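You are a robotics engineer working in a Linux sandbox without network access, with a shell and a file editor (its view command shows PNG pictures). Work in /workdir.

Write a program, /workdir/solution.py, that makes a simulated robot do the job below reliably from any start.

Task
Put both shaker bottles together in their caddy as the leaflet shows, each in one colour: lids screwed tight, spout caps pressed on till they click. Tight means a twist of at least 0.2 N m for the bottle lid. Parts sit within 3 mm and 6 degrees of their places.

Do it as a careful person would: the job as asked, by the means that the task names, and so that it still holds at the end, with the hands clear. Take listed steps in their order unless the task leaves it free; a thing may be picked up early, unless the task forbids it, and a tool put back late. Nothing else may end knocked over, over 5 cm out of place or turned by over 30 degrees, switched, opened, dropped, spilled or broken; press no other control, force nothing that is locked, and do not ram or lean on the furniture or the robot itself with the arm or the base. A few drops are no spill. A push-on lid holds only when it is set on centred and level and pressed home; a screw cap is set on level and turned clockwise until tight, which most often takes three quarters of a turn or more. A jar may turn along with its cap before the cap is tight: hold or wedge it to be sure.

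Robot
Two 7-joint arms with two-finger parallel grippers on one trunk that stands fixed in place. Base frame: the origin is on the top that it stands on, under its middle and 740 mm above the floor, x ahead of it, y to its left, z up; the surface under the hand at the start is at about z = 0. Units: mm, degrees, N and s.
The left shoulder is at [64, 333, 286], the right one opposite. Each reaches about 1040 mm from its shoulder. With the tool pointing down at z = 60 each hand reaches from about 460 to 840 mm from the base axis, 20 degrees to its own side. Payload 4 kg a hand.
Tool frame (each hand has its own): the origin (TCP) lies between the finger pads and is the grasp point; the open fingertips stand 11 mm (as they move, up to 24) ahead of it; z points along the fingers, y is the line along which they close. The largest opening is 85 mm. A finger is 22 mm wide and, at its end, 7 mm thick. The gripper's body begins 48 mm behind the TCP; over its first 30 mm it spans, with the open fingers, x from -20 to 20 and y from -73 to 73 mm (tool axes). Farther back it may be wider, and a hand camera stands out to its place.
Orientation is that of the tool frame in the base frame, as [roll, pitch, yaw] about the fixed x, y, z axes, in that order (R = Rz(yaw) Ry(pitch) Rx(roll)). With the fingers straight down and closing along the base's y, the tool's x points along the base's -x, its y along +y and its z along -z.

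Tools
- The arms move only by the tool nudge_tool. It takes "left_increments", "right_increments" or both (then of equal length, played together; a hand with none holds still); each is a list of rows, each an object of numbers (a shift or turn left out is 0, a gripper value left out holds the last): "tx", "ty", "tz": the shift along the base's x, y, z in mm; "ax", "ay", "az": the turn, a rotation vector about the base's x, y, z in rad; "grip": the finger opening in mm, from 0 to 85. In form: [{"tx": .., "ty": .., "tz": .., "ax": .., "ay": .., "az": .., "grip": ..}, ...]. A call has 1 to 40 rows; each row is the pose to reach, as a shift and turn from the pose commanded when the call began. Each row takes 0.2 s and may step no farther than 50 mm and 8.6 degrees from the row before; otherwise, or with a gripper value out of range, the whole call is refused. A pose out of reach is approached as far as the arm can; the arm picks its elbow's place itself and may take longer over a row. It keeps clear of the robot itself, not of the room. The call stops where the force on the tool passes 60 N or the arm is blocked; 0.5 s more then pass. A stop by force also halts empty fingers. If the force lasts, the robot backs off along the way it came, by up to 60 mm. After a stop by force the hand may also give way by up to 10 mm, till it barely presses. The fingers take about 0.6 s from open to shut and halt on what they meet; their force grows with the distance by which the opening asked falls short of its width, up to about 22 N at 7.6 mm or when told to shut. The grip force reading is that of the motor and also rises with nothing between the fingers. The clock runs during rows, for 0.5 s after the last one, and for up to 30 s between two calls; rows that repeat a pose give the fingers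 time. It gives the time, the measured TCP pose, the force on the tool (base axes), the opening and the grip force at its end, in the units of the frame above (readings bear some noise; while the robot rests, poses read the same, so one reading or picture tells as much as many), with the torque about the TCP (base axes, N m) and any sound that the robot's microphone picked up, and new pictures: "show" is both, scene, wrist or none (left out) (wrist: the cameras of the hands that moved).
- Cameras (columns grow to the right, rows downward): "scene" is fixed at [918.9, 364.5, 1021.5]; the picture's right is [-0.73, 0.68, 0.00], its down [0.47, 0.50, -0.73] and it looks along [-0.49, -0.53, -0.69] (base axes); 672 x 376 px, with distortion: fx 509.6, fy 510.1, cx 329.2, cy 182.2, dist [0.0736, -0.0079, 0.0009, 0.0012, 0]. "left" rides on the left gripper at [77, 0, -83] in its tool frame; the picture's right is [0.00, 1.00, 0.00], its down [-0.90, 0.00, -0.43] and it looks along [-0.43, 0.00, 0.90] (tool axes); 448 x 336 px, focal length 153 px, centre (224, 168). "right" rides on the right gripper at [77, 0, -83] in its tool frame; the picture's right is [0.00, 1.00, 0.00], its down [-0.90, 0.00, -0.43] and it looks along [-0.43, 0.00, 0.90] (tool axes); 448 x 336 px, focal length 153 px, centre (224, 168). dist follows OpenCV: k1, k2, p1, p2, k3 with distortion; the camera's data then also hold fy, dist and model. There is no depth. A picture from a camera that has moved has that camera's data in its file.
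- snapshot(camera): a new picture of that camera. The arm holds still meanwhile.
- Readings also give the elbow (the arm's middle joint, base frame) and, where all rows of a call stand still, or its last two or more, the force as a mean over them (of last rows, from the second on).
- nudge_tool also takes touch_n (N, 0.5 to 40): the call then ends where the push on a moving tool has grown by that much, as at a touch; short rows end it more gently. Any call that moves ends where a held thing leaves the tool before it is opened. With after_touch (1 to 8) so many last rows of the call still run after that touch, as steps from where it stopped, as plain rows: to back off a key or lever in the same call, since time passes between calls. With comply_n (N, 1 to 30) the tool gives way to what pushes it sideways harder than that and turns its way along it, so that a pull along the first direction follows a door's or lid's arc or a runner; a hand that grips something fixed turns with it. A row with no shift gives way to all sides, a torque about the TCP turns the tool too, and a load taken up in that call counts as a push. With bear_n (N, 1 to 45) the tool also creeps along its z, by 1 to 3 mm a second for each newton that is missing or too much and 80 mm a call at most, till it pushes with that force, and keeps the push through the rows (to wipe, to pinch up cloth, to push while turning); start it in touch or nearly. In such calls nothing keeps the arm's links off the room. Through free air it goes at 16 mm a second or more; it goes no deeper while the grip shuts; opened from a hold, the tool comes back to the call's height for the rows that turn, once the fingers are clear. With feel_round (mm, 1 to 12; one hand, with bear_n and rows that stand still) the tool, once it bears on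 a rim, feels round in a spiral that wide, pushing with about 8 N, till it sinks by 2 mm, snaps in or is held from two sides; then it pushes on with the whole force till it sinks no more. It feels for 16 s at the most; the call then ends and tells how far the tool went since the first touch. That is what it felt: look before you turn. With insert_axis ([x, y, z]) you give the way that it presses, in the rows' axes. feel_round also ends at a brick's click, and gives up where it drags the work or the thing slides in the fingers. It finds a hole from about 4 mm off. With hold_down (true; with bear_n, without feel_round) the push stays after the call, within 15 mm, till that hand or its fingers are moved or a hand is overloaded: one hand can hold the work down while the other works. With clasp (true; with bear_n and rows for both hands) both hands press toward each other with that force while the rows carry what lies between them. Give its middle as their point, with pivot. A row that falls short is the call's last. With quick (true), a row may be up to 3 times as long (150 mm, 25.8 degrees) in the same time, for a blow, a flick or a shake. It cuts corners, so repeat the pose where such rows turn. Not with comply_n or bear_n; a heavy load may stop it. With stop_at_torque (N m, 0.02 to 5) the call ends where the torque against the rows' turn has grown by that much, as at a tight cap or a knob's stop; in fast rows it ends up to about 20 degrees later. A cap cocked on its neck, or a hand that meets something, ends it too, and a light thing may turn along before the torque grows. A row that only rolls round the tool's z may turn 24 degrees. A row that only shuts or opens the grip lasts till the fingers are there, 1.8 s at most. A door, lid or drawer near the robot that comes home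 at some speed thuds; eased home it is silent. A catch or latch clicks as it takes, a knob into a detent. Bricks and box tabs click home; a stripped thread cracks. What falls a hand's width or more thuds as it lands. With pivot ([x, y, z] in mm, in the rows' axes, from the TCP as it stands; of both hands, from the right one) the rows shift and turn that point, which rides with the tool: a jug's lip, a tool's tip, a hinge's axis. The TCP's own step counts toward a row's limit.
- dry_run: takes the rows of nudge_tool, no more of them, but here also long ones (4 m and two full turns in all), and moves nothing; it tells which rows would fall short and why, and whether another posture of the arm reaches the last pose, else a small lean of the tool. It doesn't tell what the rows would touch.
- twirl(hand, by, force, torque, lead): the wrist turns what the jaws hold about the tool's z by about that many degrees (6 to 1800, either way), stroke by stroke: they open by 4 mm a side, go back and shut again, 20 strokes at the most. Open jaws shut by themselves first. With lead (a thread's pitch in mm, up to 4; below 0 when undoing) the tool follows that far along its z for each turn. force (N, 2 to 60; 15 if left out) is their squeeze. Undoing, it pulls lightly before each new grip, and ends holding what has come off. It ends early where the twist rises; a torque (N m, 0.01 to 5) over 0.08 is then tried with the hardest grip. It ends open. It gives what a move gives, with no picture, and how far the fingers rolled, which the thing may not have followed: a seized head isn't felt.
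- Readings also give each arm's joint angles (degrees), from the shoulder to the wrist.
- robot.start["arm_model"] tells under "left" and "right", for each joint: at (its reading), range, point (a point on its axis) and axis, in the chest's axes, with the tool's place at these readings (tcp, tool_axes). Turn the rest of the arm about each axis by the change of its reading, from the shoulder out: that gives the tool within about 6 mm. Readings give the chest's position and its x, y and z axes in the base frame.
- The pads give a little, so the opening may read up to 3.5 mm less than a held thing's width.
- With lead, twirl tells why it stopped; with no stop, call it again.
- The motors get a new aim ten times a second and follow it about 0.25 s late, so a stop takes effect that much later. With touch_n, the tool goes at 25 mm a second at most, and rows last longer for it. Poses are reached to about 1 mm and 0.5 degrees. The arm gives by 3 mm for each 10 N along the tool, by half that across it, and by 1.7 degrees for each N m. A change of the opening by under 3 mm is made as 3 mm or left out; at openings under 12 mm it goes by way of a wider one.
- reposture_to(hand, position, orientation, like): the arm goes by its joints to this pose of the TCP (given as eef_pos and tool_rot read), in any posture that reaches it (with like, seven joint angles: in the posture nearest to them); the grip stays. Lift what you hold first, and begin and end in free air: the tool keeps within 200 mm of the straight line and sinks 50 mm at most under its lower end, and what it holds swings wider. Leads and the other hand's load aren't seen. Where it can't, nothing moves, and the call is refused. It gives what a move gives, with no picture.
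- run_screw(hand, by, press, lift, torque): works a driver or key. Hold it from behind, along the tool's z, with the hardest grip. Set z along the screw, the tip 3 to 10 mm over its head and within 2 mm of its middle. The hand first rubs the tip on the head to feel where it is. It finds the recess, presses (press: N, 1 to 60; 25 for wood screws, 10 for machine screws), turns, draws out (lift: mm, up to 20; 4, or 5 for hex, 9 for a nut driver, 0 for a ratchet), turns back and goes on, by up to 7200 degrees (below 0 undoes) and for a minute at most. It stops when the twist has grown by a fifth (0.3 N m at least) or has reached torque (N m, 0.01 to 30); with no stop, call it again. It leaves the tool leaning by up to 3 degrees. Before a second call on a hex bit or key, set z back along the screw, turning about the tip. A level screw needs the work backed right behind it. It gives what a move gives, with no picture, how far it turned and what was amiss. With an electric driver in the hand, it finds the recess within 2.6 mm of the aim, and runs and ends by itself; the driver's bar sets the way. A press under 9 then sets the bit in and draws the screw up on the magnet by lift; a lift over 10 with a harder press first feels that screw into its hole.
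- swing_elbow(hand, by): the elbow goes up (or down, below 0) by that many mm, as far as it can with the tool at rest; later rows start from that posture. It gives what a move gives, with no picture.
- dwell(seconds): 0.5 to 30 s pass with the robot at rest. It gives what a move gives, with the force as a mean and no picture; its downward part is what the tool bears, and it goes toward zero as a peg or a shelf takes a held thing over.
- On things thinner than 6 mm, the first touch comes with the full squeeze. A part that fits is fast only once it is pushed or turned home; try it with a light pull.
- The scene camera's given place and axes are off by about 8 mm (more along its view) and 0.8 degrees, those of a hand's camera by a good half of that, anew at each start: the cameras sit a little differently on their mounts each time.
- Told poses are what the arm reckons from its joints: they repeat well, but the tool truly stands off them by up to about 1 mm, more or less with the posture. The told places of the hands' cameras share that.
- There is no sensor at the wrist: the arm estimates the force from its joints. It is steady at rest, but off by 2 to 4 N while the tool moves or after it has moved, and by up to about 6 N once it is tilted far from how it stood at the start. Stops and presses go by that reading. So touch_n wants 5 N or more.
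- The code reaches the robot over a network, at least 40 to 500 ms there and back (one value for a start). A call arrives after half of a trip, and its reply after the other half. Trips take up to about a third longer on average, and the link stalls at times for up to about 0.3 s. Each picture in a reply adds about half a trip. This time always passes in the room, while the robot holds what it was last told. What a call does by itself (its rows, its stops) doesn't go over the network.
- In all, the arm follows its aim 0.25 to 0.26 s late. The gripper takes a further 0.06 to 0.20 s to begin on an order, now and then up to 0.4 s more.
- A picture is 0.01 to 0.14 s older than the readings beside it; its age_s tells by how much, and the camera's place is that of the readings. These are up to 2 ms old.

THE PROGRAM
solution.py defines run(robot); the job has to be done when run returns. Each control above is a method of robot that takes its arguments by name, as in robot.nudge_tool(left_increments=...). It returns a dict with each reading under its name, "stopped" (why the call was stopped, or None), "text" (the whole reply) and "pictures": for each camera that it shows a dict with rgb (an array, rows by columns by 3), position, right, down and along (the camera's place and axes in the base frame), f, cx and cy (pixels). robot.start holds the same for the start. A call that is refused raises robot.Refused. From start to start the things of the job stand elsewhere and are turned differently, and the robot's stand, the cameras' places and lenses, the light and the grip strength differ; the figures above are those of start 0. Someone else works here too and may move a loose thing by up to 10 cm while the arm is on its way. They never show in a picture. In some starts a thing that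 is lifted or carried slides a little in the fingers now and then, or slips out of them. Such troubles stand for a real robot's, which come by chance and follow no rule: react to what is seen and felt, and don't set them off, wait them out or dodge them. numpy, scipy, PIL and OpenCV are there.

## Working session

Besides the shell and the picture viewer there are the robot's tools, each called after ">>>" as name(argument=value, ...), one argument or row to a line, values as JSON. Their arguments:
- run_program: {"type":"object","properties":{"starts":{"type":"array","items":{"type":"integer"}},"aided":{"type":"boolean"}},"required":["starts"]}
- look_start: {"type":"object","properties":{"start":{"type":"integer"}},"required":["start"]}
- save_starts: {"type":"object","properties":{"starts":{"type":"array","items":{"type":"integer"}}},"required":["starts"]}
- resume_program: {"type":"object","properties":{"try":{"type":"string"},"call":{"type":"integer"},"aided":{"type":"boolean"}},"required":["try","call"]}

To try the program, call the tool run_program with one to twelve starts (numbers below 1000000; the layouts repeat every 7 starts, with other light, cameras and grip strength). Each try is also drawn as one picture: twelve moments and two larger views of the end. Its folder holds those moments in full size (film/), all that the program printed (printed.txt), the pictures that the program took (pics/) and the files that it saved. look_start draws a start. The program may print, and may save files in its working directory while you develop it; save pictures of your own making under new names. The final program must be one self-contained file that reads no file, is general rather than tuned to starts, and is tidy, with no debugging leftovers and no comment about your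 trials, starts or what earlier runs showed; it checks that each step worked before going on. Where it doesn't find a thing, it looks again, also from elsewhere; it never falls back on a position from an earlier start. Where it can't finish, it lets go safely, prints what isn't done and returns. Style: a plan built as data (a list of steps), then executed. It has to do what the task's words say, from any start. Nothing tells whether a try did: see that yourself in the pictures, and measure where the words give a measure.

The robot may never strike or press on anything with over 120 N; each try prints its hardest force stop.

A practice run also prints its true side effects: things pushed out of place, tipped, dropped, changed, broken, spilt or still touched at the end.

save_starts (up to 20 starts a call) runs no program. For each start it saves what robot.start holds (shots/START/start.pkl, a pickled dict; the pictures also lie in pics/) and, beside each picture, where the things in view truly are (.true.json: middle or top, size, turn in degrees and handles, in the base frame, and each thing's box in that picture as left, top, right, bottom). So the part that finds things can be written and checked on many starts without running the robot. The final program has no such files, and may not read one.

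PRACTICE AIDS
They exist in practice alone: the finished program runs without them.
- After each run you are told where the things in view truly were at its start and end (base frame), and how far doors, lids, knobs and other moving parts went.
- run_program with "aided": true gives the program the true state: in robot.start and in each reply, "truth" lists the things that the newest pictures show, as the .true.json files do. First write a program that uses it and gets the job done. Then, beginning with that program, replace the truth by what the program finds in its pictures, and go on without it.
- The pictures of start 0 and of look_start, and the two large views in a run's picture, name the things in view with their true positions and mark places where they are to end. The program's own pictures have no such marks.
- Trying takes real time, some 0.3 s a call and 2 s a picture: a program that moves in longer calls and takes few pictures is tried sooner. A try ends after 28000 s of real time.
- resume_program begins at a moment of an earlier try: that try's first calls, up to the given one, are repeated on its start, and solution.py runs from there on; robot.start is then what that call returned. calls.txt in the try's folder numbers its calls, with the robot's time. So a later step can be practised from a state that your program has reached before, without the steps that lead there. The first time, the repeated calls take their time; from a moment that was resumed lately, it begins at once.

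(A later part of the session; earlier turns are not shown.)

```bash
cd /workdir && cat src/b_world.py src/d_motion.py
```

```text
# ---------------------------------------------------------------- the things

CADDY_HALF, CADDY_TOP, WELL_FLOOR = (95.0, 45.0), 34.0, 10.0
TRAY_FLOOR, TRAY_RIM = 4.0, 15.0
BOTTLE_RADIUS = {"yellow": 25.5, "teal": 29.0}
BOTTLE_HEIGHT = {"yellow": 96.0, "teal": 116.0}
WELL_OFFSET = {"yellow": 50.0, "teal": -50.0}
ENTRY_DEPTH = {"bottle": CADDY_TOP - WELL_FLOOR, "ball": 3.0, "grid": 14.0, "lid": 6.0, "cap": 8.0}
BOTTLE_FLOOR, LID_TRAVEL = 5.0, 6.0
TRAY_HALVES = {"bottle tray": (95.0, 120.0), "lid tray": (95.0, 135.0)}
RING = np.array([heading(angle) for angle in np.arange(0, 360, 7.5)])


def profile(kind, colour):
    """A part as convex sections, each a list of (radius, height above the foot)."""
    r, h = BOTTLE_RADIUS[colour], BOTTLE_HEIGHT[colour]
    return {
        "bottle": [[(r - 2, 0), (r - 0.3, 3), (r - 0.3, h - 15), (r - 3, h - 13)], [(r - 3, h - 13), (r - 2.7, h)]],
        "ball": [[(14 * np.sin(a), 14 - 14 * np.cos(a)) for a in np.linspace(0, np.pi, 17)]],
        "grid": [[(r - 8, 0), (r - 6, 1.5), (r - 6, 4.7)], [(5.5, 4), (5.5, 25)]],
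        "lid": [[(r, 0), (r + 1, 1), (r + 1, 17), (11, 22)], [(11, 22), (11, 35)]],
        "cap": [[(14, 0), (15, 1), (15, 14), (13, 16)]],
    }[kind]


def rings(kind, colour):
    """The round edges that show from above within its outline, each as (radius, height above the foot)."""
    r, h = BOTTLE_RADIUS[colour], BOTTLE_HEIGHT[colour]
    return {
        "bottle": [(r - 8, h - ENTRY_DEPTH["grid"])],
        "grid": [(r - 10, 4.0), (5.5, 25.0)],
        "lid": [(8.2, 35.0)],
    }.get(kind, [])


def lathe(section):
    return np.vstack([radius * RING + height * UP for radius, height in section])


def slab(half, top, corner=0.0):
    """The corners of a box that stands on the table, rounded as seen from above."""
    rim = np.sign(RING + 1e-6)[:, :2] * (np.array(half) - corner) + corner * RING[:, :2]
    return np.vstack([np.c_[rim, np.full(len(rim), height)] for height in (4, top)])


class Thing:
    """A rigid thing: convex pieces and flat hollows in its own axes, and where it stands."""
    colour, tone, hollows, height, buried = None, "grey", (), 0.0, -1.0
    fitted = disturbed = plain = False

    def __init__(self, name):
        self.name, self.foot, self.frame = name, None, np.eye(3)

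    def __str__(self):
        return self.name

    def placed(self, points):
        return points @ self.frame.T + self.foot

    @property
    def axis(self):
        return self.frame[:, 2]

    @property
    def yaw(self):
        return bearing(self.frame[:, 0])

    @property
    def top(self):
        return self.foot + self.height * self.axis

    @property
    def middle(self):
        return self.foot + self.height / 2 * self.axis


class Part(Thing):
    def __init__(self, kind, colour):
        super().__init__(f"ball for the {colour} bottle" if kind == "ball" else f"{colour} {kind}")
        self.kind, self.colour, self.tone = kind, colour, colour
        self.sections = [np.array(section, float) for section in profile(kind, colour)]
        self.pieces = [lathe(section) for section in self.sections]
        self.hollows = [lathe([ring]) for ring in rings(kind, colour)]
        self.radius, self.height = np.vstack(self.sections).max(axis=0)

    @property
    def width(self):
        """Its width between the fingers; an upright grid is taken by its knob."""
        return 2 * (self.sections[-1][0, 0] if self.kind == "grid" and self.upright else self.radius)

    @property
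    def upright(self):
        return self.axis[2] > 0.97

    @property
    def plain(self):
        """Whether its colour does not set it off from what lies behind it."""
        return self.kind == "ball" or self.fitted and self.kind in ("grid", "cap")

    @property
    def buried(self):
        """The height below which its outline is hidden in its seat."""
        return {"bottle": ENTRY_DEPTH["bottle"] + 2, "grid": 7}.get(self.kind, -1) if self.fitted else -1

    def rests(self):
        """The ways it can lie on a level floor, as (tilt, height of its middle)."""
        half = np.vstack(self.sections) - [0, self.height / 2]
        hull = ConvexHull(np.vstack([half, half * [-1, 1]]))
        return [(np.degrees(np.arctan2(abs(out), -up)), -offset)
                for ends, (out, up, offset) in zip(hull.simplices, hull.equations)
                if out > -0.01 and np.linalg.norm(np.subtract(*hull.points[ends])) > 12]

    def blocks(self):
        if self.upright:
            return [block(self.foot, self.foot[2] + top, radius)
                    for radius, top in (section.max(axis=0) for section in self.sections)]
        lean = np.linalg.norm(self.axis[:2])
        top = max(self.foot[2], self.top[2]) + self.radius * lean
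        if lean < 0.7:
            return [block(self.middle, top, self.radius)]
        return [block(self.middle, top, 0, (self.height / 2, self.radius), bearing(self.axis))]


class Caddy(Thing):
    kind, tone, half, height = "caddy", "dark", CADDY_HALF, CADDY_TOP
    pieces = [slab(CADDY_HALF, CADDY_TOP)]
    hollows = [lathe([(radius + 1, CADDY_TOP)]) + WELL_OFFSET[colour] * heading(0)
               for colour, radius in BOTTLE_RADIUS.items()]

    def well(self, colour):
        return self.placed(np.array([WELL_OFFSET[colour], 0, WELL_FLOOR]))

    def blocks(self):
        return [block(self.foot, self.height, 0, self.half, self.yaw)]


class Tray(Thing):
    kind, height = "tray", TRAY_RIM

    def __init__(self, name, half):
        super().__init__(name)
        self.half, self.pieces = np.array(half), [slab(half, TRAY_RIM, 18)]

    def holds(self, place, margin=0.0):
        return self.foot is not None and (abs((place - self.foot) @ self.frame)[:2] < self.half - margin).all()

    def blocks(self):
        (length, width), (along, across, _) = self.half - 3, self.frame.T
        return [block(self.foot + sign * offset, TRAY_RIM, 3, half, self.yaw) for sign in (-1, 1)
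                for offset, half in ((length * along, (0, width)), (width * across, (length, 0)))]


class Fingertips(Thing):
    """The ends of the wide-open fingers, in tool axes."""
    kind, buried = "fingertips", 1.0
    pieces = [np.array([(x * width, side * y, z) for x in (-1, 1) for y in (42.6, 49.9)
                        for width, z in ((10.3, 0), (10.3, 8.5), (8.5, 10.7))]) for side in (-1, 1)]

    def __init__(self, posture):
        super().__init__(self.kind)
        self.foot, self.frame = posture.place, posture.axes


def rectangle(middle, half, yaw):
    return np.array([middle[:2] + (a * half[0] * heading(yaw) + b * half[1] * heading(yaw + 90))[:2]
                     for a, b in ((1, 1), (-1, 1), (-1, -1), (1, -1))])


class World:
    """What is known of the table top, and how near the arms come to it."""

    def __init__(self, arms):
        self.parts = {(kind, colour): Part(kind, colour)
                      for kind in ("bottle", "ball", "grid", "lid", "cap") for colour in BOTTLE_RADIUS}
        self.caddy, self.trays = Caddy("caddy"), [Tray(*item) for item in TRAY_HALVES.items()]
        self.columns = {side: block(arm.shoulder, arm.shoulder[2] + 45, 56) for side, arm in arms.items()}
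        self.mast = [block((10, 0), 115, 65), *(block((45 - top / 4, 0), top, 35) for top in range(250, 1000, 150))]
        shoulders = np.array([arm.shoulder[:2] for arm in arms.values()])
        self.fence = np.array([shoulders.min(axis=0) - [280, 140], shoulders.max(axis=0) + [600, 140]])

    def widen(self, places, margin):
        """Note that no wall stands near these places; beyond the fence one may."""
        points = np.vstack([self.fence, *(place[:2] + side * margin for place in places for side in (-1, 1))])
        self.fence = np.array([points.min(axis=0), points.max(axis=0)])

    def within(self, spheres):
        """The least distance from spheres to the fence."""
        return (np.minimum(spheres[:, :2] - self.fence[0], self.fence[1] - spheres[:, :2]) - spheres[:, 3:]).min()

    def things(self):
        """All things whose place is known."""
        return [thing for thing in (self.caddy, *self.trays, *self.parts.values()) if thing.foot is not None]

    def stack(self, colour):
        """The bottle of this colour with what has been fitted to it."""
        return [part for part in self.parts.values() if part.colour == colour and part.fitted]

    def support(self, part):
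        """The thing that the part goes into or onto."""
        if part.kind == "bottle":
            return self.caddy
        return self.parts["lid" if part.kind == "cap" else "bottle", part.colour]

    def seat(self, part):
        """Where the part's foot belongs when the hand lets it go."""
        if part.kind == "bottle":
            return self.caddy.well(part.colour)
        return self.support(part).top - ENTRY_DEPTH[part.kind] * UP

    def set_in(self, part):
        """Note that the part has been let go at its seat."""
        part.foot, part.frame, part.fitted, part.disturbed = self.seat(part), np.eye(3), True, False
        if part.kind == "ball":
            part.foot[2] = WELL_FLOOR + BOTTLE_FLOOR
        elif part.kind == "grid":
            self.support(part).hollows = [part.hollows[0] + (part.foot[2] - WELL_FLOOR) * UP]

    def floor(self, place):
        return TRAY_FLOOR if any(tray.holds(place) for tray in self.trays) else 0.0

    def free_spots(self, part):
        """Spots on the trays with room for the part, the roomiest first, and the spot where it last was."""
        others = np.array([item for thing in self.things() if thing is not part for item in thing.blocks()])
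        spots = [tray.placed(np.array([x, y, TRAY_FLOOR])) for tray in self.trays
                 for x, y in product(*(np.linspace(42 - half, half - 42, 5) for half in tray.half))]
        rated = [(clearance(np.r_[spot, part.radius][None], others), spot) for spot in spots]
        spots = [spot for free, spot in sorted(rated, key=lambda item: -item[0]) if free > 8]
        return spots + [np.r_[part.middle[:2], self.floor(part.middle)]]

    def room(self, without=()):
        """A function that gives the least distance from spheres to anything but these parts."""
        blocks = [*self.mast, *self.columns.values()]
        floors = [block((0, 0), 0, 0, (3000, 3000))]
        floors += [block(tray.foot, TRAY_FLOOR, 0, tray.half, tray.yaw) for tray in self.trays if tray.foot is not None]
        strays = [thing for thing in self.things() if thing.colour and not (thing.fitted or self.floor(thing.middle))]
        corners = [rectangle(thing.middle, getattr(thing, "half", (70, 70)), thing.yaw)
                   for thing in self.things() if thing not in strays]
        blocks += [item for thing in self.things() if thing not in without for item in thing.blocks()]
        blocks, floors = np.array(blocks), np.array(floors)
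        edges = ConvexHull(np.vstack(corners)).equations if corners else np.array([[0, 0, 1e3]])

        def distance(spheres):
            # Beyond the work area other things may stand, such as the leaflet: keep above a slope there.
            beyond = (spheres[:, :2] @ edges[:, :2].T + edges[:, 2]).max(axis=1)
            for stray in strays:
                beyond = np.minimum(beyond, np.linalg.norm(spheres[:, :2] - stray.middle[:2], axis=1) - 90)
            slope = np.maximum(spheres[:, 2] - 270, (spheres[:, 2] - 2 * (beyond - 60)) / np.sqrt(5))
            floor = clearance(spheres, floors) + 3
            return min(clearance(spheres, blocks), floor, (slope - spheres[:, 3]).min(), self.within(spheres))
        return distance


# ---------------------------------------------------------------- moving

def between(start, end, step):
    """Postures on the straight way of the joints, the last one included."""
    count = int(abs(end.joints - start.joints).max() / step) + 1
    return [start.arm.forward(joints) for joints in np.linspace(start.joints, end.joints, count + 1)[1:-1]] + [end]


def route(here, goal, room, detours=150):
    """Postures that lead clear to the goal: straight up (or else aside), across by the joints, straight down."""
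    def lifts(posture, direction=UP, step=25):
        found, least = [], min(room(posture) - 2, 4)
        for lift in range(0, 12 * step, step):
            raised = posture.shifted(lift * direction) if lift else posture
            distance = room(raised)
            if lift and (raised.slack() < min(0, posture.slack()) or distance < least):
                break
            if distance > 5:
                found.append((lift ** 2 + 3000 * max(15 - distance, 0), raised, min(distance - 2, 14)))
        return found

    def clear(start, end, need):
        count = int(abs(end.joints - start.joints).max() / 3) + 2
        steps = np.linspace(start.joints, end.joints, count + 1)[1:-1]
        return all(room(here.arm.forward(joints)) > need for first in (2, 0, 3, 1) for joints in steps[first::4])

    starts = lifts(here) or [start for aside in RING[::6] for start in lifts(here, aside, 8)]
    ends = sorted(product(starts, lifts(goal)), key=lambda pair: pair[0][0] + pair[1][0])
    for (_, start, first), (_, end, last) in ends:
        if clear(start, end, min(first, last)):
            return [start, end]
    chance = np.random.default_rng(0)
    for _ in range(detours if ends else 0):
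        (_, start, first), (_, end, last) = ends[chance.integers(len(ends))]
        share = chance.uniform(0.2, 0.8, 7)
        via = here.arm.forward(share * start.joints + (1 - share) * end.joints + chance.normal(0, 15, 7))
        usable = via.slack() > 0 and via.place[2] < 550 and room(via) > 20
        if usable and clear(start, via, first) and clear(via, end, last):
            return [start, via, end]
    return None


class Hand:
    """One arm and its gripper: readings, straight moves and planned ways."""

    def __init__(self, cell, side):
        self.cell, self.side, self.arm = cell, side, cell.arms[side]
        self.load, self.parked = None, False

    def reading(self, name):
        return np.array(self.cell.state[f"{self.side}_{name}"], float)

    @property
    def place(self):
        return self.reading("eef_pos")

    @property
    def axes(self):
        return Rotation.from_euler("xyz", self.reading("tool_rot"), degrees=True).as_matrix()

    @property
    def opening(self):
        return float(self.reading("gripper_width"))

    @property
    def posture(self):
        return replace(self.arm.forward(self.reading("joint angles")), place=self.place, axes=self.axes)

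    def play(self, poses, grip=None, **options):
        """Play poses as rows; returns why the motion stopped early, or None."""
        self.parked = False
        for first in range(0, len(poses), 40):
            rows = []
            for place, axes in poses[first:first + 40]:
                row = dict(zip(("tx", "ty", "tz", "ax", "ay", "az"),
                               np.r_[place - self.place, rotvec(axes @ self.axes.T)].tolist()))
                rows.append(row if grip is None else dict(row, grip=float(grip)))
            stopped = self.cell.call("nudge_tool", **{f"{self.side}_increments": rows}, **options)
            if self.load and ("left the tool" in (stopped or "") or self.opening < 3):
                part, self.load = self.load[0], None
                part.foot, part.frame, part.disturbed = np.r_[self.place[:2], TRAY_FLOOR], np.eye(3), True
                raise Trouble(f"the {part} has slipped out of the fingers")
            if stopped:
                return stopped
        return None

    def line(self, *goals, step=25.0, swing=6.0):
        """Poses from here through the goals, each a place and tool axes."""
        poses = [(self.place, self.axes)]
        for place, axes in goals:
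            start, frame = poses[-1]
            spin = rotvec(axes @ frame.T)
            count = max(np.linalg.norm(place - start) / step, np.degrees(np.linalg.norm(spin)) / swing)
            for share in np.linspace(0, 1, int(count) + 2)[1:]:
                poses.append((start + share * (place - start), cv2.Rodrigues(share * spin)[0] @ frame))
        return poses[1:]

    def move(self, place, axes=None, step=25.0, grip=None, within=4.0):
        """Go straight through free air and make sure of having arrived."""
        axes = self.axes if axes is None else axes
        for _ in range(3):
            poses = self.line((place, axes), step=step)
            stopped = self.play(poses + poses[-1:], grip)
            if stopped:
                raise Trouble(f"the {self.side} arm was stopped: {stopped}")
            if np.linalg.norm(self.place - place) < within:
                return
        if np.linalg.norm(self.place - place) > 4:
            raise Trouble(f"the {self.side} arm falls short")

    def feel(self, shift, force=7.0, step=3.0):
        """Go slowly by this shift until something is touched; returns the way that is left."""
        goal, axes = self.place + shift, self.axes
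        for _ in range(4):
            before = self.place
            stopped = self.play(self.line((goal, axes), step=step), touch_n=force)
            if not stopped or (self.place - before) @ unit(shift) < 1:
                break
        return (goal - self.place) @ unit(shift)

    def grip(self, opening):
        self.play([(self.place, self.axes)] * 2, float(np.clip(opening, 0, 85)))
        return self.opening

    def release(self, by):
        part, self.load = self.load[0], None
        self.grip(part.width + by)

    def rise(self, by, step=20.0):
        self.move(self.place + by * UP, step=step)

    def spheres(self, posture, opening, sag):
        """The hand and the rims of what it carries, which may hang lower by this share of its height."""
        spheres = [posture.hand(opening)]
        if self.load:
            part, foot, axis = self.load
            ring = np.array([heading(angle) for angle in range(0, 360, 45)]) @ frame_of(axis).T
            for height in np.linspace(-sag, 1, 3) * part.height:
                points = (foot + height * axis + part.radius * ring) @ posture.axes.T + posture.place
                spheres.append(np.c_[points, np.full(8, 2.0)])
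        return np.vstack(spheres)

    def room(self, opening, other=None, without=(), sag=0.0):
        """A function that gives a posture's least distance to the things and the other arm."""
        things = self.cell.world.room([*without, *(self.load or ())[:1]])
        other = other or self.cell.other(self).posture
        others = other.hand(70), other.links()

        def distance(posture):
            hand, links = self.spheres(posture, opening, sag), posture.links()
            return min(things(np.vstack([hand, links[:7]])), apart((hand, links), others))
        return distance

    def travel(self, goal):
        """Go to a posture along a clear way."""
        room = self.room(self.opening, sag=0.2)
        if not (stops := route(self.posture, goal, room)):
            # The arm picks its elbow's place itself, and may have let it sink toward something.
            self.cell.call("swing_elbow", hand=self.side, by=150)
            if not (stops := route(self.posture, goal, room)):
                raise Trouble(f"no clear way for the {self.side} arm")
        self.follow(stops)
        self.move(goal.place, goal.axes)

    def follow(self, stops):
        if np.linalg.norm(stops[0].place - self.place) > 1:
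            self.move(stops[0].place, step=20)
        for start, end in zip(stops, stops[1:]):
            if self.load or abs(end.joints - start.joints).max() < 20:
                goals = [(item.place, item.axes) for item in between(start, end, 4)]
                stopped = self.play(self.line(*goals, step=30, swing=8))
            else:
                # Over a longer hop the arm may choose another way than the one that was checked.
                stopped = next(filter(None, map(self.reposture, between(start, end, 45))), None)
            if stopped:
                raise Trouble(f"the {self.side} arm was stopped: {stopped}")

    def reposture(self, goal):
        self.parked = False
        orientation = Rotation.from_matrix(goal.axes).as_euler("xyz", degrees=True)
        try:
            return self.cell.call("reposture_to", hand=self.side, position=goal.place.tolist(),
                                  orientation=orientation.tolist(), like=goal.joints.tolist())
        except self.cell.robot.Refused:
            return self.play(self.line((goal.place, goal.axes)))

    def park(self):
        if not self.parked:
            self.travel(self.cell.rest(self))
            self.parked = True


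class Cell:
    """The robot with its latest readings, and what it knows of the table."""

    def __init__(self, robot):
        self.robot, self.state, self.heard = robot, robot.start, ""
        self.arms = {side: Arm(robot.start, side) for side in SIDES}
        self.world = World(self.arms)
        self.hands = [Hand(self, side) for side in SIDES]
        self.world.widen([hand.place for hand in self.hands], 120)
        self.eyes, self.failures, self.chance = Eyes(self), 0, np.random.default_rng(0)

    def call(self, name, **arguments):
        self.state = getattr(self.robot, name)(**arguments)
        self.heard += str(self.state.get("heard") or "")
        return self.state["stopped"]

    def variation(self):
        """A chance cost that makes a new try go another way than those that failed."""
        return self.chance.uniform(0, 4 * self.failures)

    def other(self, hand):
        return self.hands[hand is self.hands[0]]

    def rest(self, hand):
        """A high posture out of the way: to the arm's own side if the work stands before it."""
        arm, caddy = hand.arm, self.world.caddy
        aside = caddy.foot is not None and np.linalg.norm((caddy.middle - arm.shoulder)[:2]) < 450
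        postures = (arm.inverse(np.r_[arm.shoulder[:2], 340] + 380 * heading(yaw), attitude(yaw))
                    for yaw in arm.sign * aside * np.array([-85, -55, -25, 0]))
        return next(posture for posture in postures if self.world.within(posture.hand(85)) > 15)

    def use(self, hand):
        self.other(hand).park()
        return hand
```

```bash
cd /workdir && cat src/c_eyes.py src/dev.py; cat w/tamp.py
```

```text
# ---------------------------------------------------------------- finding things

MAP = np.moveaxis(np.mgrid[-350:750:3.0, -1100:1100:3.0, 0:1][..., 0], 0, -1)
CAMERA_ERROR = np.array([2, 2, 3, 0.15, 0.15, 0.15, 0.1])
SEEN, PLAIN_SEEN = 0.33, {"ball": 0.2, "grid": 0.45, "cap": 0.2}


def enough(thing):
    """The least quality of a fit at which the thing counts as seen."""
    return PLAIN_SEEN[thing.kind] if thing.plain else SEEN


def peaks(scores, spacing, count):
    """The indices of the highest local peaks."""
    found = np.argwhere((scores >= cv2.dilate(scores, np.ones((spacing, spacing)))) & (scores > 0))
    return found[np.argsort(-scores[tuple(found.T)])[:count]]


def posed(thing, middle, frame):
    """A copy of the thing, posed with its middle here."""
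    guess = copy(thing)
    guess.frame, guess.foot = frame, middle - thing.height / 2 * frame[:, 2]
    return guess


def holder_guesses(view, thing):
    """Where the rims of a tray or of the caddy match the edges on a map of the table."""
    level = MAP + thing.height * UP
    pixels = view.project(level)
    seen = view.inside(pixels) & (sample(view.robot_depth, pixels) > view.distance(level))
    slopes = np.gradient(cv2.GaussianBlur(sample(view.tones["dark"], pixels), (0, 0), 1.5))
    slopes = [slope * seen / (np.hypot(*slopes) + 0.03) for slope in slopes]
    yaws, scores = range(0, 180, 5), []
    for yaw in yaws:
        shape = np.zeros((121, 121), np.float32)
        for index, piece in enumerate([*thing.pieces, *thing.hollows]):
            view.fill(shape, (piece @ turn(UP, yaw).T)[:, 1::-1] / 3 + 60, 3 if index else 1)
        rims = np.gradient(cv2.GaussianBlur(shape, (0, 0), 1))
        scores.append(sum(cv2.filter2D(slope, -1, rim) for slope, rim in zip(slopes, rims)))
    for spot in map(tuple, peaks(np.max(scores, axis=0), 15, 3)):
        yaw = yaws[np.argmax([score[spot] for score in scores])]
        for flip in (0, 180) if thing.hollows else (0,):
            yield posed(thing, MAP[spot] + thing.height / 2 * UP, turn(UP, yaw + flip))


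def ball_guesses(view, ball, world, cover):
    """Where small bright spots without colour show."""
    white = view.rgb.min(axis=2)
    glints = np.max([cv2.GaussianBlur(white, (0, 0), size) - cv2.GaussianBlur(white, (0, 0), 3 * size)
                     for size in (1.5, 3)], axis=0)
    for pixel in peaks(glints * (cover == 0), 9, 25)[:, ::-1]:
        middle = view.on_level(pixel, world.floor(view.on_level(pixel, ball.radius)) + ball.radius)
        if view.distance(middle) < 600:
            yield posed(ball, middle, np.eye(3))


def part_guesses(view, part, world, cover):
    """Poses in which the part fills a patch of its colour; one that was dropped may lie any way up."""
    def filling(patch, centre, tilt, height, yaw):
        aim = centre
        for _ in range(3):
            level = world.floor(view.on_level(aim, height + TRAY_FLOOR)) + height
            guess = posed(part, view.on_level(aim, level), turn(UP, yaw) @ turn([0, 1, 0], tilt))
            shown = np.uint8(view.silhouette([guess]) > cover)
            aim = aim + (centre - centroid(shown) if shown.any() else 0)
        return (shown & patch).sum() / (shown | patch).sum(), guess

    patches = cv2.morphologyEx(np.uint8(view.tones[part.colour] > 0.5), cv2.MORPH_CLOSE, np.ones((3, 3))) > cover
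    for contour in cv2.findContours(np.uint8(patches), cv2.RETR_EXTERNAL, cv2.CHAIN_APPROX_SIMPLE)[0]:
        patch = np.uint8(cv2.drawContours(0 * cover, [contour], 0, 1, -1) > cover)
        for tilt, height in part.rests() if patch.sum() > 35 else ():
            if tilt == 0 or part.disturbed:
                yaws = range(0, 360, 15 if tilt % 180 else 360)
                fills = [filling(patch, centroid(patch), tilt, height, yaw) for yaw in yaws]
                yield from (guess for share, guess in sorted(fills, key=lambda item: -item[0])[:4] if share > 0.55)


def centroid(mask):
    moments = cv2.moments(mask, True)
    return np.array([moments["m10"], moments["m01"]]) / moments["m00"]


def freedom(thing, shift):
    """How a thing that rests on something may have moved, by about so many millimetres."""
    rows = np.diag([shift, shift, 0, 0, 0, shift / 2])
    if not thing.colour:
        return rows[[0, 1, 5]]
    if abs(thing.axis[2]) > 0.999 and not thing.disturbed or thing.kind == "ball":
        return rows[:2]
    return np.vstack([rows[:2], np.r_[UP, 0, 0, 0], np.c_[np.zeros((3, 3)), np.diag([1.5, 1.5, 8])]])


class Eyes:
    """Finds the things with the hands' cameras and keeps the world up to date."""

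    def __init__(self, cell):
        self.cell, self.world = cell, cell.world
        self.errors = {side: np.zeros(7) for side in SIDES}

    def view(self, hand):
        picture = self.cell.robot.snapshot(camera=hand.side)["pictures"][hand.side]
        spheres = [np.vstack([item.posture.hand(item.opening), item.posture.links()[1:], item.arm.column()])
                   for item in self.cell.hands]
        return View(picture, self.errors[hand.side], hand.posture, np.vstack(spheres))

    def cover(self, view, thing):
        """The pixels in which the thing's outline can't be made out."""
        def hides(part):
            if part.kind == "ball" or part.plain and part.kind == "grid" or part.name == thing.name:
                return False
            if thing.plain and thing.fitted and part.colour == thing.colour:
                return False
            nearer = view.distance(part.middle) < view.distance(thing.middle)
            return not thing.colour or part.colour == thing.colour or nearer
        parts = [part for part in self.world.things() if part.colour and hides(part)]
        return view.robot(view.distance(thing.middle)) | view.silhouette(parts)

    def match(self, view, thing, shift, rows=None):
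        """Fit the thing to the picture; returns how well it shows there, and how much of it can."""
        cover, reach = self.cover(view, thing), np.clip(1.5 * shift * view.focal / view.distance(thing.middle), 2, 16)
        edges = fit(thing, freedom(thing, shift) if rows is None else rows, int(reach), (view, cover))
        return edges.quality * view.hue(thing, cover), edges.share

    def guesses(self, view, thing, sought):
        if not thing.colour:
            return holder_guesses(view, thing)
        known = [part for part in self.world.things() if part.colour and part not in sought]
        cover = view.robot(view.eye[2]) | view.silhouette(known)
        return (ball_guesses if thing.kind == "ball" else part_guesses)(view, thing, self.world, cover)

    def likelihood(self, thing, guess, doubt):
        """Parts start out on the trays, and things mostly stay near to where they were."""
        if thing.foot is not None:
            return 1 - doubt * ramp(np.linalg.norm((guess.foot - thing.foot)[:2]), 150, 400)
        return 1.0 if not thing.colour or self.world.floor(guess.middle) else 0.5

    def find(self, things, views, doubt=0.65):
        """Place those of the things that the pictures agree on; returns the others."""
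        rated, missing = [], list(things)
        for thing, view in product(things, views):
            for guess in self.guesses(view, thing, things):
                quality, share = self.match(view, guess, 8)
                if quality > enough(thing) and share > 0.5:
                    others = [self.match(other, copy(guess), 8) for other in views if other is not view]
                    qualities, shares = np.array([(quality, share), *others]).T
                    score = qualities @ shares ** 2 / (shares @ shares + 0.2)
                    rated.append((score * self.likelihood(thing, guess, doubt), thing, guess))
        for score, thing, guess in sorted(rated, key=lambda item: -item[0]):
            rivals = [other for other in self.world.things()
                      if other not in missing and bool(other.colour) == bool(thing.colour)]
            spacing = min([np.linalg.norm(other.middle - guess.middle) for other in rivals], default=np.inf)
            if thing in missing and score > enough(thing) and spacing > (25 if thing.colour else 110):
                note("found", thing, round(score, 2), guess.foot, guess.axis)
                thing.foot, thing.frame = guess.foot, guess.frame
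                missing.remove(thing)
        return missing

    def align(self, side, views):
        """Find roughly how the camera is shifted on the hand from how its fingertips show."""
        rated = [(0.6, np.zeros(3))]
        for view, depth in product(views[:4], range(-24, 25, 6)):
            tips = Fingertips(view.posture)
            tips.foot = tips.foot + depth * view.axes[:, 2]
            quality = fit(tips, 5 * np.eye(6)[:3], 14, (view, view.robot(0))).quality
            rated.append((quality, (view.posture.place - tips.foot) @ view.axes))
        self.errors[side][:3] += max(rated, key=lambda item: item[0])[1]
        note("aligned", side, self.errors[side].round(1).tolist(), round(max(item[0] for item in rated), 2))

    def calibrate(self, side, views):
        """Find the camera's true place on the hand from its fingertips and from near views of the same things."""
        def poses(x):
            changes = x[7:].reshape(-1, 3) @ np.diag([10, 10, 0, 0, 0, 1])[[0, 1, 5]]
            return [moved(thing, change) for (thing, _), change in zip(groups, changes)]

        def misses(x):
            error = rough + x[:7] * CAMERA_ERROR
            seen = [edges.misses(pose, error) * (0.3 if thing.kind == "bottle" else 1)
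                    for pose, (thing, found) in zip(poses(x), groups) for edges in found]
            return np.concatenate(seen + 3 * [edges.misses(None, error) for edges in tips])

        self.align(side, views)
        rough = self.errors[side].copy()
        for reach in (10, 2, 1):
            tips = [fit(Fingertips(view.posture), reach * np.eye(6)[:3], reach + 1, (view, view.robot(0)))
                    for view in views]
            tips = [replace(edges, thing=Fingertips(edges.view.posture)) for edges in tips if edges.quality > 0.6]
            groups = []
            for thing in self.world.things():
                near = [view for view in views if view.distance(thing.middle) < 400 and not thing.plain]
                found = [fit(copy(thing), freedom(thing, reach), reach, (view, self.cover(view, thing)))
                         for view in near]
                if found := [edges for edges in found if edges.quality > 0.5 and edges.share > 0.5]:
                    groups.append((thing, found))
            if not (tips or groups):
                raise Trouble(f"the {side} camera shows nothing to go by")
            change = solve(misses, 7 + 3 * len(groups))
            self.errors[side][:] = rough + change[:7] * CAMERA_ERROR
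            for (thing, _), pose in zip(groups, poses(change)):
                thing.foot, thing.frame = pose
        note("calibrated", side, self.errors[side].round(2).tolist(), len(tips), len(groups), np.median(abs(misses(change))).round(2))

    def views_from(self, hand, place, offset, yaws):
        """Pictures with the tool at an offset from the place toward each yaw, where there is room for the hand."""
        for yaw in yaws:
            goal = hand.arm.inverse(place + offset * heading(yaw), attitude(yaw))
            if goal.slack() > 3 and hand.room(85, self.cell.rest(self.cell.other(hand)))(goal) > 15:
                self.cell.use(hand).travel(goal)
                yield self.view(hand)

    def views_of(self, hand, spot, height=260, rolls=(-45, 45)):
        """Pictures from above the spot."""
        return self.views_from(hand, np.r_[spot[:2], height], -25, hand.arm.outward(spot) + np.array(rolls))

    def views_round(self, hand, swings=(65, 0, -65)):
        """Pictures from high up, with the arm swung toward the other one by these angles."""
        yaws = hand.arm.sign * (np.array(swings) + self.cell.variation())
        return self.views_from(hand, np.r_[hand.arm.shoulder[:2], 330], 350, yaws)

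    def survey(self):
        """Find all things, and calibrate both cameras on them."""
        world, views = self.world, []
        balls = [part for part in world.parts.values() if part.kind == "ball"]
        groups = [world.trays, [world.caddy], [part for part in world.parts.values() if part not in balls]]
        for hand in self.cell.hands:
            hand.rise(max(340 - hand.place[2], 1))
            hand.grip(85)
        for hand in self.cell.hands[::-1]:
            if any(groups) or self.cell.failures:
                views += (far := list(self.views_round(hand, (65, 0))))
                self.align(hand.side, far)
                self.find(groups[0], views)
                world.widen([tray.foot for tray in world.trays if tray.foot is not None], 300)
                views += self.views_round(hand, (-65,))
                groups = [self.find(group, views) for group in groups]
        for hand in self.cell.hands:
            spots = [thing.middle for thing in world.things() if not thing.colour]
            near = [view for spot in spots for view in self.views_of(hand, spot, 170, (-60, 60, 0))]
            self.calibrate(hand.side, near or [self.view(hand)])
            views += near
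        if missing := [thing for group in (*groups, balls) for thing in self.find(group, views)]:
            raise Trouble("not found: " + ", ".join(map(str, missing)))
        for part in world.parts.values():
            part.foot[2] = world.floor(part.foot)

    def search(self, thing):
        """Look for a thing that is not where it was, first from nearby and then from all round."""
        hands = sorted((hand for hand in self.cell.hands if not hand.load),
                       key=lambda hand: np.linalg.norm(hand.place - thing.middle))
        tours = [self.views_of(hand, thing.middle) for hand in hands] + list(map(self.views_round, hands))
        thing.disturbed = bool(thing.colour)
        taken = []
        for views in map(list, tours):
            taken.append(views)
            for view in views:
                self.review(view, [thing])
            if self.recover(thing, views, 0.65):
                return True
        # Only now is it likely to have rolled far away.
        return not thing.plain and any(self.recover(thing, views, 0.35) for views in taken)

    def recover(self, thing, views, doubt):
        """Place a lost thing if these pictures show it."""
        if self.find([thing], views, doubt):
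            return False
        if thing.colour:
            self.settle(thing, views)
        return True

    def settle(self, part, views):
        """Tell whether a part that was found anew rests on another thing, or stands plumb on the floor."""
        def quality(guess):
            return np.mean([view.edges(guess, cover, 1).quality for view, cover in sights])

        raised, sights = copy(part), [(view, self.cover(view, part)) for view in views]
        for reach in (5, 3, 2):
            fit(raised, np.diag([5, 5, 10, 6, 6, 6]), reach, *sights)
        middle = np.r_[part.middle[:2], self.world.floor(part.middle) + part.height / 2]
        if raised.middle[2] > part.middle[2] + 7 and quality(raised) > quality(part) + 0.1:
            part.foot, part.frame = raised.foot, raised.frame
        elif abs(part.axis[2]) > 0.996 and abs(part.middle[2] - middle[2]) < 2.5:
            plumb = posed(part, middle, turn([1, 0, 0], 0 if part.upright else 180))
            part.foot, part.frame, part.disturbed = plumb.foot, plumb.frame, False

    def review(self, view, apart_from):
        """Find anew the loose things that the picture should show well and does not."""
        moved_away = []
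        for thing in self.world.things():
            loaded = thing is self.world.caddy and any(map(self.world.stack, BOTTLE_RADIUS))
            held = any(hand.load and hand.load[0] is thing for hand in self.cell.hands)
            if not (thing in apart_from or thing.fitted or loaded or held) and view.distance(thing.middle) < 330:
                guess = copy(thing)
                quality, share = self.match(view, guess, 5)
                if share > 0.8 and quality < enough(thing):
                    note("doubt", thing, round(quality, 2), round(share, 2))
                    moved_away.append(thing)
                elif share > 0.8 and np.linalg.norm(guess.foot - thing.foot) > 4:
                    thing.foot, thing.frame = guess.foot, guess.frame
        self.find(moved_away, [view])

    def look(self, hand, thing, view):
        """Measure the thing, and what the hand holds, in the hand's picture; tells whether the thing shows."""
        if hand.load:
            self.measure_load(hand, view)
        guess, turned = copy(thing), posed(thing, thing.middle, thing.frame * [1, -1, -1])
        quality, _ = self.match(view, guess, 4)
        if thing.disturbed and (rival := self.match(view, turned, 4)[0]) > quality + 0.09:
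            quality, guess = rival, turned
        note("look", thing, round(quality, 2), round(_, 2), guess.foot - thing.foot)
        self.review(view, [thing])
        if quality < enough(thing):
            return not thing.fitted and not self.find([thing], [view])
        if not thing.fitted:
            thing.foot, thing.frame = guess.foot, guess.frame
        elif not thing.plain:
            shift = guess.foot - thing.foot
            for part in self.world.stack(thing.colour):
                part.foot = part.foot + shift
        return True

    def measure_load(self, hand, view):
        """See how the held part lies in the fingers; it may have slid down or swung."""
        part, foot, axis = hand.load
        part.foot, part.frame = hand.place + hand.axes @ foot, frame_of(hand.axes @ axis)
        across, jaws = unit(np.cross(hand.axes[:, 1], UP)), hand.axes[:, 1]
        fits = []
        for slide, swing in ((0.4, 0.3), (5, {"bottle": 3, "grid": 2}.get(part.kind, 0.7))):
            rows = np.array([np.r_[across, 0, 0, 0], np.r_[0.7 * jaws, 0, 0, 0],
                             np.r_[slide * UP, 0, 0, 0], np.r_[0, 0, 0, swing * jaws]])
            for drop in np.arange(0, part.height / 2.5 + 2, 8) if slide > 1 else (0,):
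                guess = posed(part, part.middle - drop * UP, part.frame)
                fits.append((self.match(view, guess, slide + 2, rows)[0], guess))
        note("load", part, [(round(q, 2), (hand.axes.T @ (g.foot - part.foot)).round(1).tolist(), round(np.degrees(np.cross(part.axis, g.axis) @ jaws), 1)) for q, g in fits])
        quality, guess = max([(fits[0][0] + 0.15, fits[0][1]), *fits[1:]], key=lambda item: item[0])
        if quality > SEEN:
            part.foot, part.frame = guess.foot, guess.frame
            hand.load = part, hand.axes.T @ (part.foot - hand.place), hand.axes.T @ part.axis
        elif not part.plain:
            raise Trouble(f"the {part} lies askew in the fingers")

    def height(self, hand, part):
        """The height of the part's foot as this hand's camera sees it from the side, or None."""
        guess = copy(part)
        quality, _ = self.match(self.view(hand), guess, 4, np.diag([1.5, 1.5, 4, 0, 0, 0])[:3])
        note("height", round(quality, 2), round(_, 2), guess.foot.round(2).tolist())
        return guess.foot[2] if quality > SEEN else None


import pickle, time, io, zlib, base64, traceback
np.set_printoptions(precision=1, suppress=True, linewidth=200)
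_log = open('log.txt', 'w'); _shots = []; _t0 = time.time()
def note(*a): print('%6.1f' % _cell[0].state['t'] if _cell else '', '#%d' % _n[0], *a, file=_log, flush=True)
_cell = []; _n = [0]; _truth = [None]
_NAMES = {'bottle': 'shaker bottle', 'ball': 'mixing ball', 'grid': 'strainer grid', 'lid': 'bottle lid', 'cap': 'spout cap', 'caddy': 'bottle caddy'}
def _versus(thing):
    ts = [t for t in _truth[0] or [] if 'size' in t and t['name'] == _NAMES.get(thing.kind)]
    if not ts: return ''
    t = min(ts, key=lambda t: np.linalg.norm(t['centre'] - thing.middle))
    return '%s err %s tilt %s/%.1f' % (thing, (thing.middle - t['centre']).round(1), t['tilt'] if thing.kind != 'ball' else '', np.degrees(np.arccos(np.clip(thing.axis[2], -1, 1)))) + (' yaw %.1f' % wrap(thing.yaw - t['yaw']) if thing.kind == 'caddy' else '')
class _Robot:
    def __init__(self, robot): self._r = robot
    def __getattr__(self, n): return getattr(self._r, n)
    def snapshot(self, camera):
        r = self._r.snapshot(camera=camera); cell = _cell[0]; _n[0] += 1; _truth[0] = r.get('truth')
        hands = {h.side: dict(place=h.place, axes=h.axes, opening=h.opening, joints=h.reading('joint angles'), load=h.load and (h.load[0].kind, h.load[0].colour, h.load[1], h.load[2])) for h in cell.hands}
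        P = dict(r['pictures'][camera]); P['rgb'] = cv2.imencode('.png', P['rgb'])[1]
        world = {t.name: (t.foot.copy(), t.frame.copy(), t.fitted, t.disturbed) for t in cell.world.things()}
        _shots.append(dict(side=camera, tag=[f.name for f in traceback.extract_stack()[-5:-2]], picture=P, truth=r.get('truth'), hands=hands, t=cell.state['t'], call=_n[0], world=world, errors={k: v.copy() for k, v in cell.eyes.errors.items()}))
        if r.get('heard'): note('HEARD in snapshot', r.get('heard'))
        return r
def dump():
    pickle.dump(_shots, open('shots.pkl', 'wb')); note('real time', round(time.time()-_t0), 'cpu', round(time.process_time()))
_call = Cell.call
def _logged(self, name, **k):
    s = _call(self, name, **k); _n[0] += 1
    side = k.get('hand') or ('left' if 'left_increments' in k else 'right'); L = self.state
    opts = {a: b for a, b in k.items() if a in ('touch_n', 'bear_n', 'stop_at_torque', 'feel_round')}
    extra = [l for l in L['text'].split('\n') if l and not l.startswith(('left_', 'right_', 'left joints', 'right joints', 'chest', 't:', 'stopped in'))]
    note('   .', name[:3], side[0], len(k.get(side+'_increments', [])), L[side+'_eef_pos'], np.round(yaw_and_tilt(Rotation.from_euler('xyz', L[side+'_tool_rot'], degrees=True).as_matrix())), 'F', L[side+'_contact_force'], 'w', L[side+'_gripper_width'], 'q', np.round(L[side+'_joint angles']).astype(int), opts or '', (s or '')[:110], str(extra)[:200] if extra else '')
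    return s
Cell.call = _logged
_look, _height = Eyes.look, Eyes.height
def _looked(self, hand, thing, view):
    r = _look(self, hand, thing, view)
    note('LOOK', r, _versus(thing), '| HELD ' + _versus(hand.load[0]) if hand.load else '')
    return r
def _heighted(self, hand, part):
    r = _height(self, hand, part)
    ts = [t for t in _truth[0] or [] if t['name'] == 'bottle lid' and np.linalg.norm(t['centre'] - part.middle) < 30]
    if ts: note('TRUE lid', round(ts[0]['centre'][2] - part.height / 2, 2), 'yaw', ts[0]['yaw'], 'tilt', ts[0]['tilt'])
    return r
_search = Eyes.search
def _searched(self, thing):
    r = _search(self, thing); note('SEARCH', r, _versus(thing), thing.foot, thing.axis.round(2).tolist(), thing.disturbed)
    return r
Eyes.look, Eyes.height, Eyes.search = _looked, _heighted, _searched

RESUME = None; SPOIL = {}; SKIP = (); DROP = ()
_follow = Hand.follow; _dropped = set()
def _dropping(self, stops):
    part = self.load and self.load[0]
    if part and part.kind in DROP and part.name not in _dropped and part.upright:
        _dropped.add(part.name)
        share = np.random.default_rng(int(self.cell.state['t'] * 10)).uniform(0, 1)
        if np.linalg.norm(stops[0].place - self.place) > 1: self.move(stops[0].place, step=20)
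        goals = [(i.place, i.axes) for a, b in zip(stops, stops[1:]) for i in between(a, b, 4)]
        self.play(self.line(*goals[:max(int(share * len(goals)), 1)], step=30, swing=8))
        note('DROP', part, round(share, 2), self.place); self.grip(part.width + 15); self.grip(0)
    _follow(self, stops)
Hand.follow = _dropping
_ORDER = [(k, c) for k in ('bottle', 'ball', 'grid', 'lid', 'cap') for c in BOTTLE_RADIUS]
def checkpoint(cell, skill, parts):
    index = 1 + _ORDER.index((parts[0].kind, parts[0].colour)) if parts else 0 if skill is survey else 11
    note('STEP', index, skill.__name__, *parts)
    if cell.failures: return
    class P(pickle.Pickler):
        def persistent_id(self, o):
            if o is cell.robot: return 'robot'
            if o is cell.state: return 'state'
            if isinstance(o, type) and globals().get(o.__name__) is o and o.__module__ == __name__: return o.__name__
    f = io.BytesIO(); P(f).dump((cell, index, _n[0])); open('step%02d.bin' % index, 'wb').write(f.getvalue())
    if index in SPOIL: _spoil(cell, parts[0], *SPOIL.pop(index))
def _spoil(cell, part, t1, t2):
    global grasps, resting_tilts
    keep = grasps, resting_tilts
    grasps = lambda cell, part: [(w[0] + abs(t - t1), h, w[2], w[3]) for h in cell.hands for t in (t1, t1 * 0.7, t1 * 0.4, 0) for w in stances(h, partial(grasp_place, part, part.foot), t, openings_for(part), 110, [part])]
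    resting_tilts = lambda part, axis: [t2, t2 * 0.85, t2 * 0.7, t2 * 0.5]
    try:
        note('SPOIL', part); set_down(cell, fetch(cell, part)); note('SPOILT')
    finally: grasps, resting_tilts = keep
def begin(robot):
    if RESUME is None: return Cell(robot), 0
    class U(pickle.Unpickler):
        def persistent_load(self, n): return robot if n == 'robot' else robot.start if n == 'state' else globals()[n]
    cell, index, _n[0] = U(io.BytesIO(zlib.decompress(base64.b64decode(RESUME)))).load()
    return cell, index
def run(robot):
    cell, first = begin(_Robot(robot)); _cell[:] = [cell]
    try:
        for index, (name, skill, kind) in enumerate(PLAN):
            if index < (first + 1) // 2 or kind in SKIP: continue
            if 'finish' in SKIP and kind: skill = install
            if carry_out(cell, skill, kind):
                print('NOT DONE', name); note('NOT DONE'); break
        else: print('DONE')
    except Exception:
        note(traceback.format_exc()); print(traceback.format_exc())
    finally:
        dump()
import numpy as np
from scipy.spatial.transform import Rotation
def run(robot):
    st = [robot.start]; side = 'left'
    def show(tag):
        r = robot.snapshot(camera=side)
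        for t in r['truth']:
            if t['name'] in ('strainer grid', 'shaker bottle') and 'size' in t and t['centre'][2] > 40: print(tag, t)
    def go(p, grip, step=20, **k):
        here = np.array(st[0][side + '_eef_pos']); d = np.array(p) - here; n = int(np.linalg.norm(d) / step) + 1
        rows = [dict(zip(('tx', 'ty', 'tz'), (d * min(i / n, 1)).tolist()), grip=grip) for i in range(1, n + 3)]
        st[0] = robot.nudge_tool(**{side + '_increments': rows}, **k)
        print(st[0][side + '_eef_pos'], st[0][side + '_contact_force'], st[0]['stopped'])
    print(st[0][side + '_eef_pos'], st[0][side + '_tool_rot'])
    show('before')
    home = st[0][side + '_eef_pos']
    go([195, -275, 175], 0); go([195, -275, 152], 0); go([195, -275, 152], 0)
    go([195, -275, 136], 0, 3, touch_n=7)
    go([195, -275, 136], 0, 3, touch_n=7)
    go([195, -275, 175], 0); go(home, 85)
    show('after')
```

```bash
cd /workdir && ls runs | tail -50 | tr '\n' ' '; echo; grep -h "lower .* grid" runs/0[3-4]*/log.txt | awk '{print $NF}' | sort -n | uniq -c | tr '\n' ';'; echo; grep -H "lower .* grid" runs/0[3-4]*/log.txt | awk '$NF>1.2' | cut -c1-150 | head -80
```

```text
039_start92 039_start93 039_start94 039_start95 039_start96 040_start96 041_start112 041_start113 041_start114 041_start115 041_start116 041_start117 041_start118 041_start119 041_start120 041_start121 041_start122 041_start123 042_start118 042_start120 042_start121 042_start123 043_start121 044_start121 045_start120 045_start121 045_start123 045_start124 045_start125 045_start126 045_start127 045_start128 045_start129 045_start97 045_start98 045_start99 046_start130 046_start131 046_start132 046_start133 046_start134 046_start135 046_start136 046_start137 046_start138 046_start139 046_start140 046_start141 047_start134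 048_start134 
      1 -4.0;      1 -3.1;      1 -1.9;      1 -1.1;      1 -1.0;      1 -0.9;      1 -0.8;      1 -0.7;      4 -0.6;      7 -0.5;     11 -0.4;     20 -0.3;     15 -0.2;     18 -0.1;      5 -0.0;      7 0.0;     13 0.1;      6 0.2;      1 0.3;      1 0.5;      1 0.8;      1 1.7;      1 2.2;      1 3.6;      1 4.3;      1 5.7;      1 11.4;      1 11.7;      2 12.0;      1 12.2;      1 12.3;      1 12.4;      2 12.5;      4 12.8;      4 12.9;      2 13.0;      2 13.1;      2 13.2;      3 13.3;      1 13.5;      1 13.6;      1 13.7;      1 13.9;      1 14.0;
runs/030_start60/log.txt: 366.5 #182 lower yellow grid [0. 0. 0.] short 12.9
runs/030_start60/log.txt: 373.8 #187 lower yellow grid [1.  0.8 0. ] short 13.3
runs/030_start60/log.txt: 380.1 #191 lower yellow grid [-0.2  1.3  0. ] short 12.9
runs/031_start65/log.txt: 435.7 #223 lower teal grid [0. 0. 0.] short 1.7
runs/031_start70/log.txt: 332.0 #175 lower yellow grid [0. 0. 0.] short 5.7
runs/032_start73/log.txt: 303.0 #176 lower yellow grid [0. 0. 0.] short 12.9
runs/032_start73/log.txt: 316.1 #187 lower yellow grid [0. 0. 0.] short 13.1
runs/032_start73/log.txt: 322.6 #193 lower yellow grid [1.  0.8 0. ] short 12.9
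runs/032_start73/log.txt: 329.1 #199 lower yellow grid [-0.2  1.3  0. ] short 12.5
runs/032_start73/log.txt: 335.6 #205 lower yellow grid [-1.2  0.5  0. ] short 11.7
runs/032_start73/log.txt: 342.1 #210 lower yellow grid [-1.  -0.8  0. ] short 3.6
runs/032_start80/log.txt: 355.8 #174 lower yellow grid [0. 0. 0.] short 4.3
runs/032_start81/log.txt: 339.9 #172 lower yellow grid [0. 0. 0.] short 13.5
runs/032_start81/log.txt: 352.1 #181 lower yellow grid [0. 0. 0.] short 13.3
runs/032_start81/log.txt: 360.3 #187 lower yellow grid [1.  0.8 0. ] short 13.2
runs/032_start81/log.txt: 366.3 #191 lower yellow grid [-0.2  1.3  0. ] short 12.8
runs/032_start81/log.txt: 373.5 #196 lower yellow grid [-1.2  0.5  0. ] short 12.4
runs/032_start81/log.txt: 381.8 #202 lower yellow grid [-1.  -0.8  0. ] short 13.0
runs/032_start81/log.txt: 387.9 #206 lower yellow grid [ 0.2 -1.3  0. ] short 13.3
runs/032_start81/log.txt: 396.2 #212 lower yellow grid [ 1.2 -0.5  0. ] short 12.8
runs/032_start81/log.txt: 410.8 #223 lower yellow grid [0. 0. 0.] short 12.5
runs/032_start81/log.txt: 416.6 #227 lower yellow grid [0.5 2.5 0. ] short 13.1
runs/032_start85/log.txt: 358.9 #182 lower yellow grid [0. 0. 0.] short 13.9
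runs/032_start85/log.txt: 371.2 #191 lower yellow grid [0. 0. 0.] short 13.6
runs/032_start85/log.txt: 376.9 #195 lower yellow grid [1.  0.8 0. ] short 14.0
runs/032_start87/log.txt: 343.3 #179 lower yellow grid [0. 0. 0.] short 13.2
runs/032_start87/log.txt: 357.5 #189 lower yellow grid [0. 0. 0.] short 12.8
runs/032_start87/log.txt: 365.2 #195 lower yellow grid [1.  0.8 0. ] short 13.0
runs/032_start87/log.txt: 370.8 #199 lower yellow grid [-0.2  1.3  0. ] short 12.3
runs/032_start87/log.txt: 376.2 #203 lower yellow grid [-1.2  0.5  0. ] short 12.0
runs/032_start87/log.txt: 384.0 #209 lower yellow grid [-1.  -0.8  0. ] short 11.4
runs/032_start87/log.txt: 391.8 #215 lower yellow grid [ 0.2 -1.3  0. ] short 12.0
runs/032_start87/log.txt: 398.4 #220 lower yellow grid [ 1.2 -0.5  0. ] short 12.8
runs/032_start87/log.txt: 413.9 #231 lower yellow grid [0. 0. 0.] short 12.2
runs/032_start87/log.txt: 421.5 #237 lower yellow grid [0.5 2.5 0. ] short 13.7
runs/032_start87/log.txt: 428.8 #242 lower yellow grid [-1.9  1.7  0. ] short 2.2
```

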